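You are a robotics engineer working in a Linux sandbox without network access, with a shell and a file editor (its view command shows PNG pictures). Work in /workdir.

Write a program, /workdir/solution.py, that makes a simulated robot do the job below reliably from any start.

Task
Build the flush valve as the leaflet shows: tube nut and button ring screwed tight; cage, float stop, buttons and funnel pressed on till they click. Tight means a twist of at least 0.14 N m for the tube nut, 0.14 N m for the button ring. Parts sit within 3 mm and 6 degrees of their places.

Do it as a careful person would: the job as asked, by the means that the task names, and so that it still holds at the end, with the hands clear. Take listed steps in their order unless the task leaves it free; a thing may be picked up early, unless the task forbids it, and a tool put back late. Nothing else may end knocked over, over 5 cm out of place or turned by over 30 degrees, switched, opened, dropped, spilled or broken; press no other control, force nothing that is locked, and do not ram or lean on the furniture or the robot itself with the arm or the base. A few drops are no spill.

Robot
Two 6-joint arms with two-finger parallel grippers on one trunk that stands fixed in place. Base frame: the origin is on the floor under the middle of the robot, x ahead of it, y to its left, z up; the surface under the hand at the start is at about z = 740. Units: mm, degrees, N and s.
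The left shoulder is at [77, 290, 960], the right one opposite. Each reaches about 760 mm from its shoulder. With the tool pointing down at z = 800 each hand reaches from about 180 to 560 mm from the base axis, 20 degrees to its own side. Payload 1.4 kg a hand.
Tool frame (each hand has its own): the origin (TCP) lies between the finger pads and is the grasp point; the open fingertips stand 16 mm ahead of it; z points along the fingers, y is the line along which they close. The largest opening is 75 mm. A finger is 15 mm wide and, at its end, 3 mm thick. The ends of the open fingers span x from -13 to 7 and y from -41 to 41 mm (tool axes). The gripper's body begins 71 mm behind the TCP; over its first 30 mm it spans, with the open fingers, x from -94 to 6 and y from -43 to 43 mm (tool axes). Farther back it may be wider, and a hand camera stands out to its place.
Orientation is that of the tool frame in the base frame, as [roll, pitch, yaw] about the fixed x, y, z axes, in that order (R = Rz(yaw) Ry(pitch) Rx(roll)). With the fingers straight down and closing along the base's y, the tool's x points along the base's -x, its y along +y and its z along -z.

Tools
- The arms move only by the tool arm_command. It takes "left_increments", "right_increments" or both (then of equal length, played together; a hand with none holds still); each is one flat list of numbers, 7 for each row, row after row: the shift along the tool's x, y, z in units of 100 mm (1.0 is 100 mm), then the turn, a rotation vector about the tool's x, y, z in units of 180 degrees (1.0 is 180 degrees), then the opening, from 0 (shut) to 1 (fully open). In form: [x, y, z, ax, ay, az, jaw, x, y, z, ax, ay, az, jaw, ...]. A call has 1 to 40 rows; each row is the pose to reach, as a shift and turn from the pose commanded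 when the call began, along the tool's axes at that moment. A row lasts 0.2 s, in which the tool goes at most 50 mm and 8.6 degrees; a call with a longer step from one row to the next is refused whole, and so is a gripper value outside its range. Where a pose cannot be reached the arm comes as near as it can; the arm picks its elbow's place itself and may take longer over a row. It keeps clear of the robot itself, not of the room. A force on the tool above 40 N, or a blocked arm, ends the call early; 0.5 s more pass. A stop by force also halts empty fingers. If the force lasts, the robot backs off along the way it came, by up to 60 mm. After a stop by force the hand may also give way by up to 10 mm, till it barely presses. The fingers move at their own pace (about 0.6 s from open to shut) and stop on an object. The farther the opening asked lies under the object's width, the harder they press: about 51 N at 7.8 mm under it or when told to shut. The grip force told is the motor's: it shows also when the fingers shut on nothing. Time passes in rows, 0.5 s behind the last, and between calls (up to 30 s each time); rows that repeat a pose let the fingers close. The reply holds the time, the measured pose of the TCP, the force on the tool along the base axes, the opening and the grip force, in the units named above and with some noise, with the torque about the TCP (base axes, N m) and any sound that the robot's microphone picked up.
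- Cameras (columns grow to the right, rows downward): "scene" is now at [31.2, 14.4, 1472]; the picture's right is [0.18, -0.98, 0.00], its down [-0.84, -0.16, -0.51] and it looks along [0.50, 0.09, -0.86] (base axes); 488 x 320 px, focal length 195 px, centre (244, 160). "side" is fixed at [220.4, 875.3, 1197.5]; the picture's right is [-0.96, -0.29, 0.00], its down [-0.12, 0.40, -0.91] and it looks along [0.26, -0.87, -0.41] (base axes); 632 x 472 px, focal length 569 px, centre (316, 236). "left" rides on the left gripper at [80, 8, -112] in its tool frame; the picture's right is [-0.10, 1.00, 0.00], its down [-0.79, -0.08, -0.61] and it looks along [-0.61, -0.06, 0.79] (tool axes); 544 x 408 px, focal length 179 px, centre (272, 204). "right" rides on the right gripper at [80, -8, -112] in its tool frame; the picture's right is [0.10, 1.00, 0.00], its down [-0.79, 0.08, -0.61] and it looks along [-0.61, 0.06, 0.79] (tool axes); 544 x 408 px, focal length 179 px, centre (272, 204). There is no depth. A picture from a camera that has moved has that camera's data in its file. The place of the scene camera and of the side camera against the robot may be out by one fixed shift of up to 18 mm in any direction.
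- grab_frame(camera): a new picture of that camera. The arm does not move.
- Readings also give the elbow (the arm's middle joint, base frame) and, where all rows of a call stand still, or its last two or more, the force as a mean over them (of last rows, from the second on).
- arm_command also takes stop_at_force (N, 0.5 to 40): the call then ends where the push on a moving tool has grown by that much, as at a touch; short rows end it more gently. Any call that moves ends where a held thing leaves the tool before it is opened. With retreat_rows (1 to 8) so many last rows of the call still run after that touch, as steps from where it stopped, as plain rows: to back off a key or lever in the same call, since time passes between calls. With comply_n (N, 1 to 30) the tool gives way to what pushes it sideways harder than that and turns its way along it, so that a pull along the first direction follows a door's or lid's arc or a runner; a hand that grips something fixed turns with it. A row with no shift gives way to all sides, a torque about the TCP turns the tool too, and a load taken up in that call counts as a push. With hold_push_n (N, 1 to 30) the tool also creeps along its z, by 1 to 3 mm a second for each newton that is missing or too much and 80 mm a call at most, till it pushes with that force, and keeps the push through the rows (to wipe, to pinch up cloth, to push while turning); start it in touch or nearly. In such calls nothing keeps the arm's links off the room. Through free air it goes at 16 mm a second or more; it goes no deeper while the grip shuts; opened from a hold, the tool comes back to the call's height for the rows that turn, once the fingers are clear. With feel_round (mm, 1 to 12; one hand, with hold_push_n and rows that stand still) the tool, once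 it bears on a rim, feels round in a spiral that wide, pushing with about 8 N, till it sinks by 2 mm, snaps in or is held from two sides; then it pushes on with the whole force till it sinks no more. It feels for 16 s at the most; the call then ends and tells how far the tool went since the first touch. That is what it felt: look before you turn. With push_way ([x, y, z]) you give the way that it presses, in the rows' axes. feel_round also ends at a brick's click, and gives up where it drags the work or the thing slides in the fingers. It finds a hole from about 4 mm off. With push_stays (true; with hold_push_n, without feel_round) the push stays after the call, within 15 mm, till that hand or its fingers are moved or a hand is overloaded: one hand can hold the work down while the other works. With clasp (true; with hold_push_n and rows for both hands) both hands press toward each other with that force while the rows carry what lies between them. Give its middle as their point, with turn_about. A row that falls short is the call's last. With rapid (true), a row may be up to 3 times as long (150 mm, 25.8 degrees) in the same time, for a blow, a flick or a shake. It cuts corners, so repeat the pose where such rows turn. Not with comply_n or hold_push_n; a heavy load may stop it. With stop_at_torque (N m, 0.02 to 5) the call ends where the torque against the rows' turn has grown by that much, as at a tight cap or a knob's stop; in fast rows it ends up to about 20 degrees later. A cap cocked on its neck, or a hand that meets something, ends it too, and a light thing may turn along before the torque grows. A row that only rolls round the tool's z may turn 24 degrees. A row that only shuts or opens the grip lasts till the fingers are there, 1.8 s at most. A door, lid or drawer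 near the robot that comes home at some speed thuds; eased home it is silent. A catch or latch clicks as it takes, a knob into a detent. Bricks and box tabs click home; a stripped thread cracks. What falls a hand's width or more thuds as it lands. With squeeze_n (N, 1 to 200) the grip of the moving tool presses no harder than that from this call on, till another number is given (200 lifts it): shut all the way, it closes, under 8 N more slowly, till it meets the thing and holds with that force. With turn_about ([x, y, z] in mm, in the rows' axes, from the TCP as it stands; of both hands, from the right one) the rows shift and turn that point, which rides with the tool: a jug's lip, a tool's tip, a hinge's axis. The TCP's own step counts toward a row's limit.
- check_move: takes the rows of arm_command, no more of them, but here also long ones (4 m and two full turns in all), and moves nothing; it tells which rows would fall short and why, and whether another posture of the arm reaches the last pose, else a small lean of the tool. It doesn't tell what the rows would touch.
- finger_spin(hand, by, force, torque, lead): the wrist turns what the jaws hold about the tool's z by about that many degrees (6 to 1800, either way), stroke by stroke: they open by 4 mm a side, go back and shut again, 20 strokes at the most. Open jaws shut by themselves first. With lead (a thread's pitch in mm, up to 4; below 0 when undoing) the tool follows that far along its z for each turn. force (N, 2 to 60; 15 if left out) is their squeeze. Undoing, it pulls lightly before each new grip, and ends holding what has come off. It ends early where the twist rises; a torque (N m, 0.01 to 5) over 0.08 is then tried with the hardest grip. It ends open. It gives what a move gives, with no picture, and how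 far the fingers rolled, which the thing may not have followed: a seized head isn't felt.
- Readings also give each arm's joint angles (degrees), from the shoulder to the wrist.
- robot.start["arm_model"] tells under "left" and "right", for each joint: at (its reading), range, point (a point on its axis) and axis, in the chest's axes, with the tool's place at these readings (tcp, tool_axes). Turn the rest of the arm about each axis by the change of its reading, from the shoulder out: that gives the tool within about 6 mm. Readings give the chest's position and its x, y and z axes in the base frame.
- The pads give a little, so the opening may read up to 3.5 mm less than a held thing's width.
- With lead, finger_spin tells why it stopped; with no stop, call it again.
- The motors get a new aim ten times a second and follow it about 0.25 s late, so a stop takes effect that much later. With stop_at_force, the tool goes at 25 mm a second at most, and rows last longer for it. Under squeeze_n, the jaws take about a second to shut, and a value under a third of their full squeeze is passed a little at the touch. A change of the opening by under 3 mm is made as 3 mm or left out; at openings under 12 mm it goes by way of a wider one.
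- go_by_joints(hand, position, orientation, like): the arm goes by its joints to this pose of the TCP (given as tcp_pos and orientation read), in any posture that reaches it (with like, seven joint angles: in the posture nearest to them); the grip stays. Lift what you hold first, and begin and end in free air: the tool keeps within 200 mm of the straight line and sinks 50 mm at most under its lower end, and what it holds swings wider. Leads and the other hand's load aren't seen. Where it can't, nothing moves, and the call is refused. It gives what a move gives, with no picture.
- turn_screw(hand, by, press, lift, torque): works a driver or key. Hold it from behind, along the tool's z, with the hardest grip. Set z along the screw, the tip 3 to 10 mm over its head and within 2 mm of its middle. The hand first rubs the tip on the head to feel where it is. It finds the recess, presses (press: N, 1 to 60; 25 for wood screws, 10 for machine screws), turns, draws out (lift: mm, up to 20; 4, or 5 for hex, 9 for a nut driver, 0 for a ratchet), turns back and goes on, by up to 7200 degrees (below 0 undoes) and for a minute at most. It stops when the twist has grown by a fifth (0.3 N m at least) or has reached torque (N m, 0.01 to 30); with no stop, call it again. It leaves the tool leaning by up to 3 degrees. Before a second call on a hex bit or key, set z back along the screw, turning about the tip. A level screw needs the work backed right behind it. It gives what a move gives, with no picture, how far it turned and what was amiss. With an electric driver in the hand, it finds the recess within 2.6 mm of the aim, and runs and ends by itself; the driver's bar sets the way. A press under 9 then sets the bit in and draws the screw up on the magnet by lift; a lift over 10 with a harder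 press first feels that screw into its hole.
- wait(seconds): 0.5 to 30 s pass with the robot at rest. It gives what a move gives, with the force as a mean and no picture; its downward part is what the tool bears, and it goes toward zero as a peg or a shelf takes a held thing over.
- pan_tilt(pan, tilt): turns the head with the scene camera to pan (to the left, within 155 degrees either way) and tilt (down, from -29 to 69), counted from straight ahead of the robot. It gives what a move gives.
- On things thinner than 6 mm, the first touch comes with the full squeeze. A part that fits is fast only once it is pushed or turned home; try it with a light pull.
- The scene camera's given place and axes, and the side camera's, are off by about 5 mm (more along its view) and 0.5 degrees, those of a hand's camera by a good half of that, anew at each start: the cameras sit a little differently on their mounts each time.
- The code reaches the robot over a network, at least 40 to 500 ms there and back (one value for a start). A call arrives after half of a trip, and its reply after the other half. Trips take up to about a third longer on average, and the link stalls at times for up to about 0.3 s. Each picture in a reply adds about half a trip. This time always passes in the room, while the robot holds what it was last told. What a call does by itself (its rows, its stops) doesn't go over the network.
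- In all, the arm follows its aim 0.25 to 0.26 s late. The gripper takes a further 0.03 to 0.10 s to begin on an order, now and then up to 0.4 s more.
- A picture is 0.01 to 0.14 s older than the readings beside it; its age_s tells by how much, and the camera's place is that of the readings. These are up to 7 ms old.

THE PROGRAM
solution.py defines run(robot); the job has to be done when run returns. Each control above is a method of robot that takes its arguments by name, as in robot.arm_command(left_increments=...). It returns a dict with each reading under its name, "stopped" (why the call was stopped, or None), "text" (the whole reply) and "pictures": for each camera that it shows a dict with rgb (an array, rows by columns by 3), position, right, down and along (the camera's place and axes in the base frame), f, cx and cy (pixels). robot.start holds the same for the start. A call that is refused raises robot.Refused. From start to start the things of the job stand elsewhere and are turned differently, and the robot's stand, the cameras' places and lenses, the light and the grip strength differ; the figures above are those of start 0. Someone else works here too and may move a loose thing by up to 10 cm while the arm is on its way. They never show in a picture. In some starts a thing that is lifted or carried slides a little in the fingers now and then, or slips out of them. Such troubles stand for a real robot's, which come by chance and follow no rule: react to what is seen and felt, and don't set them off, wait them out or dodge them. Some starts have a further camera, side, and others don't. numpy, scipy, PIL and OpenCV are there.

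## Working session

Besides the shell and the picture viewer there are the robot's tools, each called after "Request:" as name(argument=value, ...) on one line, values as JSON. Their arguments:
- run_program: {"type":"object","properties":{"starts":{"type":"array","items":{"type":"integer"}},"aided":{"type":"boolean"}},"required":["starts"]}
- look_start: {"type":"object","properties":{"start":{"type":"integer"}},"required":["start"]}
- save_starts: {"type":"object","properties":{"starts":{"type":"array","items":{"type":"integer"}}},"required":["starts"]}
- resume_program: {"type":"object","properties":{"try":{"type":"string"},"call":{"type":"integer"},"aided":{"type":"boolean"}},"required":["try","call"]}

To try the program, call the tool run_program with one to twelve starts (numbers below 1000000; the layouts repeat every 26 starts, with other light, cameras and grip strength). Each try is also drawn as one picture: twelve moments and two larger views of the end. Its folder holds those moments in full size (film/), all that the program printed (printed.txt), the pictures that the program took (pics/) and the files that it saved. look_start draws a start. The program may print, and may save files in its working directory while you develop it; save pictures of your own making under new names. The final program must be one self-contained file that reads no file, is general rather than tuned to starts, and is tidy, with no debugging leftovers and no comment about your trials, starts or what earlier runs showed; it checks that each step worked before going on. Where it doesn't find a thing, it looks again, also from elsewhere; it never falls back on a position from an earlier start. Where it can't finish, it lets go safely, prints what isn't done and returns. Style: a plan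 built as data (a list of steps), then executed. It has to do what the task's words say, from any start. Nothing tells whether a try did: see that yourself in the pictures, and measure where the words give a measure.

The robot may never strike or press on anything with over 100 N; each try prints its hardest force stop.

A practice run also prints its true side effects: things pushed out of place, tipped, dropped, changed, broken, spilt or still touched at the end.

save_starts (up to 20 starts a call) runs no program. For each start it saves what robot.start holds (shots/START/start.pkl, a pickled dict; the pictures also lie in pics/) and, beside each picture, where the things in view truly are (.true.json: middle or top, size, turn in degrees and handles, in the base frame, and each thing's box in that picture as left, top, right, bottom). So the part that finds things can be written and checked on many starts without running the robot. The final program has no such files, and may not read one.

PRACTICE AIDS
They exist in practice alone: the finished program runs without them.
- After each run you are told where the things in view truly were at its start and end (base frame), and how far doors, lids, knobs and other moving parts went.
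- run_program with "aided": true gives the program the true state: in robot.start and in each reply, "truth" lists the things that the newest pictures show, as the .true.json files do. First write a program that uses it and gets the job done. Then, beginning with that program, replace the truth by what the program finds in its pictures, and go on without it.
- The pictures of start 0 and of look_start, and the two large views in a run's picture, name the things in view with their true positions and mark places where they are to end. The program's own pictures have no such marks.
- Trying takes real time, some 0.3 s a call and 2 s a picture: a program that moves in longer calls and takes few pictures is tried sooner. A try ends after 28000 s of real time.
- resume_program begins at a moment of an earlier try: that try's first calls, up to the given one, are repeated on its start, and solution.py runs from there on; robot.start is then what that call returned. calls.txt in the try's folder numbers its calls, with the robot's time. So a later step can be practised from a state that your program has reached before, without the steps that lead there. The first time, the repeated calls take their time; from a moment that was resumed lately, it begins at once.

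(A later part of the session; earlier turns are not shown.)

```bash
cd /workdir && ls && wc -l src/*.py
```

```text
__pycache__
build.py
core.py
dv.py
ed.py
exp_all.py
exp_screw.py
exp_survey.py
fake.py
fit.pkl
fit.py
fit2.py
fk.sh
harness.py
kin_test.py
lg.sh
log.txt
mont.py
ov.py
pics
rp.py
runs
shots
solution.py
src
start0
t1.py
t10.py
t11.py
t12.py
t13.py
t14.py
t15.py
t16.py
t17.py
t18.py
t19.py
t2.py
t20.py
t21.py
t3.py
t4.py
t5.py
t6.py
t7.py
t8.py
t9.py
tab.py
tfake.py
tr.py
v
v1.py
v2.py
xerr.py
xerr2.py
xfing.py
xfit.py
xlib.py
xmod.py
xvis.py
   161 src/a_geo.py
   255 src/b_solid.py
   111 src/c_parts.py
   187 src/d_picture.py
   251 src/e_belief.py
   143 src/f_arms.py
   264 src/g_scene.py
   386 src/h_find.py
   248 src/i_skills.py
   359 src/j_build.py
  2365 total
```

```bash
cd /workdir && cat src/a_geo.py src/b_solid.py src/c_parts.py
```

```text
"""Builds the flush valve with two soft arms.

The hand cameras follow the edges of the parts.  One Kalman filter holds the poses of all parts and
the errors of both arms, so every picture also calibrates the arm that took it.  Grips, viewpoints and
paths are chosen by a search against a collision model.  PLAN lists the steps; run() executes them.
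Units: mm, degrees (radians inside the filter), N.  Poses are 4 x 4 matrices.
"""
from contextlib import suppress
from copy import copy
from dataclasses import dataclass
from functools import cached_property, lru_cache
from itertools import islice

import cv2
import numpy as np
from scipy.spatial import ConvexHull
from scipy.spatial.transform import Rotation

cv2.setNumThreads(1)
rad, deg, norm = np.radians, np.degrees, np.linalg.norm
TABLE = 739.8
SIDE = {'left': 1, 'right': -1}
OTHER = {'left': 'right', 'right': 'left'}


# ---------------------------------------------------------------- poses

def shift(x=0.0, y=0.0, z=0.0):
    x, y, z = np.broadcast_arrays(x, y, z)
    T = np.tile(np.eye(4), x.shape + (1, 1))
    T[..., 0, 3], T[..., 1, 3], T[..., 2, 3] = x, y, z
    return T


def turn(axis, angle):
    angle = rad(np.asarray(angle, float))
    i, j = {'x': (1, 2), 'y': (2, 0), 'z': (0, 1)}[axis]
    T = np.tile(np.eye(4), angle.shape + (1, 1))
    T[..., i, i] = T[..., j, j] = np.cos(angle)
    T[..., j, i], T[..., i, j] = np.sin(angle), -np.sin(angle)
    return T


def pose(R, p):
    T = np.eye(4)
    T[:3, :3], T[:3, 3] = R, p
    return T


def inv(T):
    out = np.array(T)
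    out[..., :3, :3] = np.swapaxes(T[..., :3, :3], -1, -2)
    out[..., :3, 3:] = -out[..., :3, :3] @ T[..., :3, 3:]
    return out


def carry(T, points):
    """The points, given in the frame T, in the outer frame."""
    points = np.asarray(points, float)
    origin = T[..., :3, 3] if points.ndim == 1 or T.ndim == 2 else T[..., None, :3, 3]
    return points @ np.swapaxes(T[..., :3, :3], -1, -2) + origin


def exp(x):
    return pose(Rotation.from_rotvec(x[3:]).as_matrix(), x[:3])


def log(T):
    return np.r_[T[:3, 3], Rotation.from_matrix(T[:3, :3]).as_rotvec()]


def adjoint(T):
    A = np.zeros((6, 6))
    A[:3, :3] = A[3:, 3:] = T[:3, :3]
    A[:3, 3:] = np.cross(T[:3, 3], T[:3, :3].T).T
    return A


def unit(v):
    return v / np.maximum(norm(v, axis=-1, keepdims=True), 1e-12)


def wrap(angle):
    return (angle + 180) % 360 - 180


def bearing(v):
    return deg(np.arctan2(v[..., 1], v[..., 0]))


def tilt(T):
    return deg(np.arccos(np.clip(T[..., 2, 2], -1, 1)))


def down(heading, lean):
    """Fingers down, the camera behind them as seen along the heading; a positive lean points them ahead."""
    return turn('z', heading) @ turn('y', 180 - np.asarray(lean, float))


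def lifted(T, mm):
    """The tool moved upward, square to the line along which its fingers close."""
    up = unit([0, 0, 1] - T[..., 2:3, 1] * T[..., :3, 1])
    return shift(*np.moveaxis(mm * up, -1, 0)) @ T


def between(A, B, fractions):
    x = log(inv(A) @ B)
    return np.array([A @ exp(x * f) for f in fractions])


# ---------------------------------------------------------------- arms

JOINT_MIN = np.array([-148, -88, 22, -88, 2, -118.0])
JOINT_MAX = np.array([173, 118, 175, 88, 178, 118.0])
UPPER_ARM, FOREARM, FOREARM_BEND = 264.0, np.hypot(245, 60), deg(np.arctan2(60, 245))
WRIST_TO_TOOL = np.array([44, 0, 166.3])


def shoulder(hand):
    return np.array([60, 300.0 * SIDE[hand], 960])


def links(hand, q):
    """The frames after each of the six joints; the last is the tool's."""
    s, q = SIDE[hand], np.moveaxis(np.asarray(q, float), -1, 0)
    a = shift(*shoulder(hand)) @ turn('z', -s * q[0])
    b = a @ shift(20) @ turn('y', q[1])
    c = b @ shift(z=UPPER_ARM) @ turn('y', q[2] - 90)
    d = c @ shift(245, 0, 60) @ turn('y', q[3] - 90)
    e = d @ shift(z=-74) @ turn('x', s * (q[4] - 90))
    return a, b, c, d, e, e @ down(s * q[5], 0) @ shift(*WRIST_TO_TOOL)


def joint_screws(hand, q):
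    """Where the joints lie and the axes about which they turn."""
    s, frames = SIDE[hand], links(hand, q)
    a, b, c, d, e, _ = frames
    axes = [-s * a[..., :3, 2], b[..., :3, 1], c[..., :3, 1], d[..., :3, 1], s * e[..., :3, 0], s * e[..., :3, 2]]
    return np.stack([f[..., :3, 3] for f in (a, b, c, d, e, e)], -2), np.stack(axes, -2), frames[-1]


def joints_for(hand, T):
    """The joint angles that put the tool at T; the elbow is straight where T is out of reach."""
    s = SIDE[hand]
    wrist = T[..., :3, 3] - T[..., :3, :3] @ WRIST_TO_TOOL - shoulder(hand)
    swing = bearing(wrist)
    M = turn('z', -swing) @ T @ turn('y', 180)
    pitch = np.arctan2(M[..., 0, 2], M[..., 2, 2])
    r = np.hypot(wrist[..., 0], wrist[..., 1]) - 20 + 74 * np.sin(pitch)
    z = wrist[..., 2] + 74 * np.cos(pitch)
    d = np.hypot(r, z)
    rise = np.arccos(np.clip((UPPER_ARM ** 2 + d * d - FOREARM ** 2) / (2 * UPPER_ARM * d), -1, 1))
    fold = np.arccos(np.clip((UPPER_ARM ** 2 + FOREARM ** 2 - d * d) / (2 * UPPER_ARM * FOREARM), -1, 1))
    q2, q3 = deg(np.arctan2(r, z) - rise), 180 - deg(fold) + FOREARM_BEND
    return np.stack([-s * swing, q2, q3, wrap(deg(pitch) + 180 - q2 - q3),
                     90 - s * deg(np.arcsin(np.clip(M[..., 1, 2], -1, 1))),
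                     s * deg(np.arctan2(M[..., 1, 0], M[..., 1, 1]))], -1)


def joint_margin(q):
    return np.minimum(q - JOINT_MIN, JOINT_MAX - q).min(-1)


# ---------------------------------------------------------------- solids

class Block:
    """A convex body, given by its corners."""

    def __init__(self, corners):
        self.hull = ConvexHull(np.array(corners, float))
        planes = self.hull.equations
        self.planes = planes[np.unique(planes.round(4), axis=0, return_index=True)[1]]
        self.corners = self.hull.points[self.hull.vertices]

    def distance(self, P):
        return (P @ self.planes[:, :3].T + self.planes[:, 3]).max(-1)

    def hides(self, P, D):
        a, b = P @ self.planes[:, :3].T + self.planes[:, 3], D @ self.planes[:, :3].T
        t = -a / np.where(abs(b) < 1e-9, 1e-9, b)
        return np.where(b <= -1e-9, t, 0).max(1).clip(0) < np.where(b > -1e-9, t, 1).min(1).clip(None, 1)

    def creases(self):
        """Rows of point, tangent, the normals of both faces, length and whether the crease stands out."""
        hull, rows = self.hull, []
        for i, (face, neighbours) in enumerate(zip(hull.simplices, hull.neighbors)):
            for k, j in enumerate(neighbours):
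                m, n = hull.equations[i, :3], hull.equations[j, :3]
                if i < j and m @ n < 0.999:
                    a, b = hull.points[np.delete(face, k)]
                    count = int(np.clip(norm(b - a) / 2.5, 2, 30))
                    rows += [np.r_[a + (b - a) * (t + 0.5) / count, unit(b - a), m, n, norm(b - a) / count, 1]
                             for t in range(count)]
        return np.array(rows)

    def skin(self, step):
        points = []
        for a, b, c in self.hull.points[self.hull.simplices]:
            n = int(max(norm(a - b), norm(b - c), norm(c - a)) / step * 2) + 1
            u, v = np.mgrid[:n + 1, :n + 1].reshape(2, -1, 1) / n
            points.append((a + u * (b - a) + v * (c - a))[(u + v)[:, 0] < 1.001])
        return np.vstack([self.corners, self.creases()[:, :3]] + points)


class Lathe:
    """A turned body about an upright axis through (x, y); its profile of (radius, height) runs anticlockwise."""

    def __init__(self, profile, x=0.0, y=0.0):
        self.at, self.profile = np.array([x, y, 0.0]), np.array(profile, float)
        self.side = np.roll(self.profile, -1, 0) - self.profile
        self.normal = unit(self.side[:, ::-1] * [1, -1])
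        (r, z), (dr, dz) = self.profile.T, self.side.T
        self.cones = np.c_[r, z, dr, np.where(abs(dz) > 1e-3, dz, 1e-3)][(r > 0) | (r + dr > 0)]
        self.bands = np.c_[np.maximum(r, r + dr), z, z + dz][dz > 0]
        self.corners = np.array([self.at + [a * r.max(), b * r.max(), c]
                                 for a in (-1, 1) for b in (-1, 1) for c in (z.min(), z.max())])

    def distance(self, P):
        r, z = np.hypot(P[..., 0] - self.at[0], P[..., 1] - self.at[1]), P[..., 2]
        bore, nearest = self.profile[:, 0].min() or -99, np.inf
        for radius, low, high in self.bands:
            a, b = np.maximum(r - radius, bore - r), np.maximum(z - high, low - z)
            nearest = np.minimum(nearest, np.hypot(a.clip(0), b.clip(0)) + np.maximum(a, b).clip(None, 0))
        return nearest

    def hides(self, P, D):
        r, z, dr, dz = self.cones.T
        (x, y, h), (u, v, w) = (P - self.at).T[..., None], D.T[..., None]
        r0, r1 = r + dr / dz * (h - z), dr / dz * w
        a, b = u * u + v * v - r1 * r1 + 1e-12, x * u + y * v - r0 * r1
        square = b * b - a * (x * x + y * y - r0 * r0)
        root, hit = np.sqrt(square.clip(0)), False
        for t in ((-b - root) / a, (-b + root) / a):
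            along = (h - z + t * w) / dz
            hit = hit | (square > 0) & (t > 0) & (t < 1) & (along >= 0) & (along <= 1)
        return hit.any(1)

    def circle(self, r, z, count):
        a = (np.arange(count) + 0.5) * 2 * np.pi / count
        out = np.c_[np.cos(a), np.sin(a), 0 * a]
        return self.at + r * out + [0, 0, z], out

    def creases(self):
        rows = []
        for i, (r, z) in enumerate(self.profile):
            if r > 0:
                count = int(np.clip(2.5 * r, 20, 64))
                P, out = self.circle(r, z, count)
                m, n = (out * k[0] + [0, 0, k[1]] for k in self.normal[[i - 1, i]])
                convex = self.side[i - 1] @ self.normal[i] >= 0
                rows.append(np.c_[P, np.cross([0, 0, 1], out), m, n,
                                  np.tile([2 * np.pi * r / count, convex], (count, 1))])
        return np.vstack(rows)

    def flanks(self):
        """Rows of axis x, y, radius, height, normal, hand and length for the two lines of the outline."""
        rows = []
        for start, side, normal in zip(self.profile, self.side, self.normal):
            if normal[0] > 0.5 and side[1] > 2:
                count = int(np.clip(side[1] / 2, 2, 24))
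                rows += [np.r_[self.at[:2], start + side * (t + 0.5) / count, normal, sign, norm(side) / count]
                         for t in range(count) for sign in (-1, 1)]
        return np.reshape(rows, (-1, 8))

    def skin(self, step):
        return np.vstack([self.circle(*(start + side * t), int(7 * start[0] / step) + 6)[0]
                          for start, side in zip(self.profile, self.side)
                          for t in np.linspace(0, 1, int(norm(side) / step) + 1, endpoint=False)])


class Solid:
    """Blocks and lathes that move as one, for seeing and for keeping clear."""

    def __init__(self, *pieces):
        self.pieces = pieces
        self.corners = np.vstack([p.corners for p in pieces])
        self.middle = (self.corners.min(0) + self.corners.max(0)) / 2
        self.radius = norm(self.corners - self.middle, axis=1).max()

    @cached_property
    def creases(self):
        return np.vstack([p.creases() for p in self.pieces])

    @cached_property
    def flanks(self):
        return np.vstack([np.zeros((0, 8))] + [p.flanks() for p in self.pieces if isinstance(p, Lathe)])

    @cached_property
    def skin(self):
        """Points on the surface, about 7 mm apart."""
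        P = np.vstack([p.skin(7.0) for p in self.pieces])
        P = P[self.distance(P) > -1.5]
        return P[np.sort(np.unique((P / 6).round(), axis=0, return_index=True)[1])]

    @cached_property
    def extremes(self):
        P = np.vstack([p.corners if isinstance(p, Block) else p.creases()[:, :3] for p in self.pieces])
        return P[ConvexHull(P).vertices]

    @cached_property
    def clusters(self):
        """The skin in equal groups, with a ball round each."""
        groups = [np.vstack([self.skin] + [p.corners for p in self.pieces if isinstance(p, Block)])]
        while len(groups[0]) > 30:
            ordered = [g[g[:, np.ptp(g, axis=0).argmax()].argsort()] for g in groups]
            groups = [half for g in ordered for half in (g[:(len(g) + 1) // 2], g[len(g) // 2:])]
        groups = np.array(groups)
        centres = (groups.min(1) + groups.max(1)) / 2
        return groups, centres, norm(groups - centres[:, None], axis=2).max(1)

    def distance(self, P):
        return np.min([p.distance(P) for p in self.pieces], axis=0)

    def hides(self, P, eye):
        D = eye - P
        t = np.clip(((self.middle - P) * D).sum(1) / (D * D).sum(1), 0, 1)
        hidden = norm(P + t[:, None] * D - self.middle, axis=1) < self.radius
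        if hidden.any():
            P, D = P[hidden], D[hidden]
            hidden[hidden] = np.any([p.hides(P, D) for p in self.pieces], axis=0)
        return hidden

    def edges(self, eye):
        """Points, tangents, outward directions, lengths and outline flags of the edges that face the eye."""
        E = self.creases
        view = unit(eye - E[:, :3])
        facing = np.sort([(E[:, 6:9] * view).sum(1), (E[:, 9:12] * view).sum(1)], axis=0)
        x, y, r, z, nr, nz, sign, length = self.flanks.T
        k = (r - nz / nr * (eye[2] - z)) / np.hypot(eye[0] - x, eye[1] - y).clip(1e-6)
        a = np.arctan2(eye[1] - y, eye[0] - x) + sign * np.arccos(k.clip(-1, 1))
        c, s = np.cos(a), np.sin(a)
        keep = np.r_[np.where(E[:, 13] > 0, facing[1], facing[0]) > 0.02, abs(k) < 0.98]
        return [column[keep] for column in (
            np.r_[E[:, :3], np.c_[x + r * c, y + r * s, z]],
            np.r_[E[:, 3:6], np.c_[-nz * c, -nz * s, nr]],
            np.r_[unit(E[:, 6:9] + E[:, 9:12]), np.c_[nr * c, nr * s, nz]],
            np.r_[E[:, 12], length],
            np.r_[facing[0] <= 0.02, np.ones(len(k), bool)])]


def box(x, y, z):
    return Block([(a, b, c) for a in x for b in y for c in z])


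def sleeve(radius, bore, low, high, x=0.0):
    return Lathe([(bore, low), (radius, low), (radius, high), (bore, high)], x)


# ---------------------------------------------------------------- the robot's shape

FINGER = (((7.3, 16, 2.4), (-2, 16, 2.4), (-13, 6, 4.3), (-30, -12.8, 7.8), (7, -12.8, 7.8)),
          ((7, -12.8, 7.8), (-30, -12.8, 7.8), (-66, -47, 22), (7, -47, 22)))


class Fingers:
    """The outline of both fingers as the hand's own camera sees it; it tells how the camera sits on its mount."""
    LINE = np.array([(-43.95, 1.98, -30), (-15.04, 0.07, 2.39), (-0.78, 0.08, 16), (7.42, 1.77, 16), (6.56, 7.8, -12.79),
                     (7.05, 15.79, -33)])

    def __init__(self, opening):
        rows = [np.r_[a + (b - a) * (k + 0.5) / count + [0, opening / 2, 0], unit(b - a), outward, norm(b - a) / count]
                for a, b, count, outward in zip(self.LINE, self.LINE[1:], (14, 5, 2, 8, 12),
                                                ((0, -1, 0), (0, -1, 0), (1, 0, 1), (0, 1, 0), (0, 1, 0)))
                for k in range(count)]
        self.rows = np.vstack([rows, rows * np.r_[np.tile([1, -1, 1], 3), 1]])

    def edges(self, eye):
        return self.rows[:, :3], self.rows[:, 3:6], self.rows[:, 6:9], self.rows[:, 9], self.rows[:, 9] > 0

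    def hides(self, P, eye):
        return np.zeros(len(P), bool)


def finger_blocks(opening, corners):
    return [Block([(x, s * (opening / 2 + y), z) for x, z, thick in corners for y in (0, thick)]) for s in (-1, 1)]


@lru_cache(maxsize=None)
def gripper(hand, opening):
    """The fingertips, the rest of the gripper, and the camera on its stalk."""
    y, half = 8 * SIDE[hand], opening / 2 + 23
    return (Solid(*finger_blocks(opening, FINGER[0])),
            Solid(*finger_blocks(opening, FINGER[1]), box((-92, 8), (-half, half), (-60, -45)),
                  box((-94, 8), (-46, 46), (-86, -58)), sleeve(30, 0, -190, -86, -44),
                  box((-140, -44), (-30, 30), (-205, -135))),
            Solid(box((-20, 75), (-10, 10), (-128, -112)), box((70, 99), (y - 13, y + 13), (-135, -105))))


MITTEN = Solid(Block([(x, s * (37.5 + thick), z) for x, z, thick in FINGER[0] + FINGER[1] for s in (-1, 1)]))
ARM_LINKS = ((1, Solid(box((-42, 42), (-42, 42), (-40, 305)))),
             (2, Solid(Block([(x, y, z + h) for x, z in ((0, 60), (275, 60)) for y in (-38, 38) for h in (-38, 36)]))),
             (3, Solid(box((-34, 34), (-38, 38), (-75, 32)))))
TRUNK = Solid(box((-300, 165), (-390, 390), (700, 895)), box((-80, 40), (-50, 50), (895, 1500)),
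              *(box((5, 115), (y - 55, y + 55), (895, 1000)) for y in (-300, 300)))
FAR, ARM_MARGIN = 30.0, 18.0


def clearance(solid, poses, obstacles, margin=0):
    """For each pose, the gap between the solid and the obstacles (pairs of solid and pose) less a margin, up to FAR."""
    groups, centres, radii = solid.clusters
    gaps, centres = np.full(len(poses), FAR + margin), carry(poses, centres)
    for obstacle, T in obstacles:
        k, g = np.nonzero(norm(centres - carry(T, obstacle.middle), axis=2) - radii < obstacle.radius + FAR + margin)
        if len(k):
            near = obstacle.distance(carry(inv(T), centres[k, g])) - radii[g] < gaps[k]
            k, g, M = k[near], g[near], inv(T) @ poses
            for i in range(0, len(k), 2000):
                a, b = k[i:i + 2000], g[i:i + 2000]
                np.minimum.at(gaps, a, obstacle.distance(carry(M[a], groups[b])).min(1))
    return gaps - margin


def headroom(solid, poses):
    """How far the solid's lowest point is above the table."""
    lowest = poses[..., 2, 3] + (poses[..., 2, :3] @ solid.extremes.T).min(-1)
    return lowest - TABLE


# ---------------------------------------------------------------- the parts

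SOCKET_X, ROD_X, BLUE_X, GREEN_X = 64.0, -50.0, -9.8, 12.1


def peg(radius, low, high, bevel, x=0.0):
    return Lathe([(0, low), (radius, low), (radius, high - bevel), (radius - bevel, high), (0, high)], x)


def knob(radius, height, bore):
    return Lathe([(0, 10), (bore, 10), (bore, 0.8), (bore + 0.8, 0), (radius, 0), (radius, height - 1.5),
                  (radius - 1.5, height), (0, height)])


SHAPES = {
    'foot': Solid(sleeve(36, 0, 0, 16), Lathe([(29.4, 16), (33, 16), (33, 24), (30.6, 24), (29.4, 22.8)]),
                  peg(5, 16, 72, 1.1), peg(8, 15.5, 50, 0.3, ROD_X), peg(4, 50, 100, 1, ROD_X),
                  Lathe([(13.2, 15.8), (16.5, 15.8), (16.5, 34), (14.1, 34), (13.2, 33)], SOCKET_X),
                  box((-65.7, -32), (-14.6, 14.6), (0.3, 15.3)), box((30, 82.9), (-18.7, 18.7), (0.3, 15.6))),
    'tube': Solid(sleeve(13, 9.2, 0, 134)),
    'nut': Solid(Lathe([(16.8, 0), (20.9, 0), (20.9, 15), (13.3, 15), (13.3, 10), (16.8, 10)])),
    'seal': Solid(Lathe([(5.3, 0), (23.9, 0), (23.9, 3.8), (9.5, 3.8), (9.5, 13.8), (5.3, 13.8)])),
    'piston': Solid(Lathe([(5.4, 0), (22, 0), (22, 3.9), (11, 3.9), (11, 66.5), (9.5, 68), (0, 68), (0, 60), (5.4, 60)])),
    'ring float': Solid(sleeve(21.9, 11.6, 0, 30)),
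    'cage': Solid(sleeve(28.9, 26.5, 0, 9.7), sleeve(28.9, 26.5, 29.7, 99.8)),
    'side float': Solid(sleeve(14.8, 4.4, 0, 28)),
    'float stop': Solid(knob(7.9, 17.1, 4.2)),
    'cover': Solid(Lathe([(0, 0), (24.3, 0), (25.2, 1), (25.2, 7.8), (28.9, 7.8), (28.9, 13.7), (21.9, 13.7), (21.9, 21.8),
                          (0, 21.8)]),
                   sleeve(18, 14.4, 7.9, 13.7, SOCKET_X), box((27, 48), (-7, 7), (8, 13.6)),
                   peg(3.45, 21.8, 30.8, 0.7, BLUE_X), peg(2.45, 21.8, 30.8, 0.7, GREEN_X)),
    'button ring': Solid(sleeve(27.9, 22.6, 0, 15)),
    'large button': Solid(knob(10.4, 19, 3.7)),
    'small button': Solid(knob(7.4, 19, 2.7)),
    'funnel': Solid(Lathe([(13.3, 0), (16.4, 0), (16.4, 14.8), (20.9, 26), (17.7, 26), (13.3, 14.8)])),
}
COLOUR = {'foot': 'grey', 'tube': 'white', 'nut': 'black', 'seal': 'red', 'piston': 'blue', 'ring float': 'yellow',
          'cage': 'white', 'side float': 'green', 'float stop': 'orange', 'cover': 'grey', 'button ring': 'chrome',
          'large button': 'chrome', 'small button': 'chrome', 'funnel': 'blue'}
KEYED = ('foot', 'cover')         # all other parts are round
KNOBS = ('float stop', 'large button', 'small button')
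REVERSIBLE = ('tube', 'ring float', 'side float', 'button ring', *KNOBS)      # in outline, both ends look the same

# Where a part is gripped: height on its axis, width there, how far along the fingers the pads meet it,
# and False if that grip serves only to move it over the table.
GRIPS = {'foot': [(50, 10, 4)], 'tube': [(108, 26, 7)], 'nut': [(9.5, 41.8, 9)], 'seal': [(10, 19, 11.5)],
         'piston': [(50, 22, 7)], 'ring float': [(19, 43.8, 7)], 'cage': [(82, 57.8, 4)],
         'side float': [(17, 29.6, 7)], 'float stop': [(10, 15.8, 10), (9, 15.8, 13)],
         'cover': [(18.5, 43.8, 12.5), (10.5, 57.8, 9, False)], 'button ring': [(9.5, 55.8, 10)],
         'large button': [(13, 20.8, 11.5)], 'small button': [(12.5, 14.8, 13)], 'funnel': [(25, 41.8, 7)]}
SQUEEZE = {'seal': 2.5}
LEANS, HEADINGS = np.arange(-180, 180, 5.0), np.arange(-180, 180, 15.0)
PAD_X = 1.5


@dataclass(frozen=True)
class Grasp:
    lean: float
    height: float
    width: float
    depth: float
    mounts: bool = True
    x: float = 0.0

    def tool(self, heading):
        """The tool's pose in the part's frame; leaning fingers sit higher, so that their corners reach no lower."""
        tips = np.array([(x - PAD_X, z - self.depth) for x, z, _ in FINGER[0][:3]])
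        dip = (tips @ [np.sin(rad(self.lean)), np.cos(rad(self.lean))]).max() - tips[0, 1]
        raised = self.height + max(dip, 0) * (abs(self.lean) < 55)
        return shift(self.x, 0, raised) @ down(heading, self.lean) @ shift(-PAD_X, 0, -self.depth)

    @property
    def pads(self):
        """Where in the tool's frame the pads meet the part."""
        return shift(PAD_X, 0, self.depth)

    def opening(self, spare):
        return min(round(self.width + 2 * spare), 75)


@lru_cache(maxsize=None)
def grasps(name):
    """The grasps of a part, and for each of them and each heading whether the open hand is clear of the part."""
    every, clear = [], []
    for grip in GRIPS[name]:
        here = [Grasp(lean, *grip) for lean in LEANS]
        poses = np.array([g.tool(HEADINGS if name in KEYED else HEADINGS[:1]) for g in here])
        tips, *rest = (clearance(solid, poses.reshape(-1, 4, 4), [(SHAPES[name], np.eye(4))]).reshape(len(here), -1)
                       for solid in gripper('left', here[0].opening(4)))
        every += here
        clear += list(np.broadcast_to((tips > 0.3) & (np.min(rest, axis=0) > 3), (len(here), len(HEADINGS))))
    return every, np.array(clear)


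@lru_cache(maxsize=None)
def rests(name):
    """The poses in which a part can rest on the table with its middle over the origin; upright comes first."""
    solid, found = SHAPES[name], [np.eye(4)]
    if name not in KEYED:
        r, z = np.vstack([piece.profile for piece in solid.pieces]).T
        hull = ConvexHull(np.c_[np.r_[r, -r], np.r_[z, z]])
        for (a, b), (nr, nz, _) in zip(hull.points[hull.simplices], hull.equations):
            if nr > -0.01 and nz > -0.99 and norm(b - a) > 11:
                found.append(turn('y', 180 - deg(np.arctan2(nr, nz))))
    return [shift(*-carry(R, solid.middle)[:2], TABLE - carry(R, solid.extremes)[:, 2].min()) @ R for R in found]


def lying(T):
    return 20 < tilt(T) < 160
```

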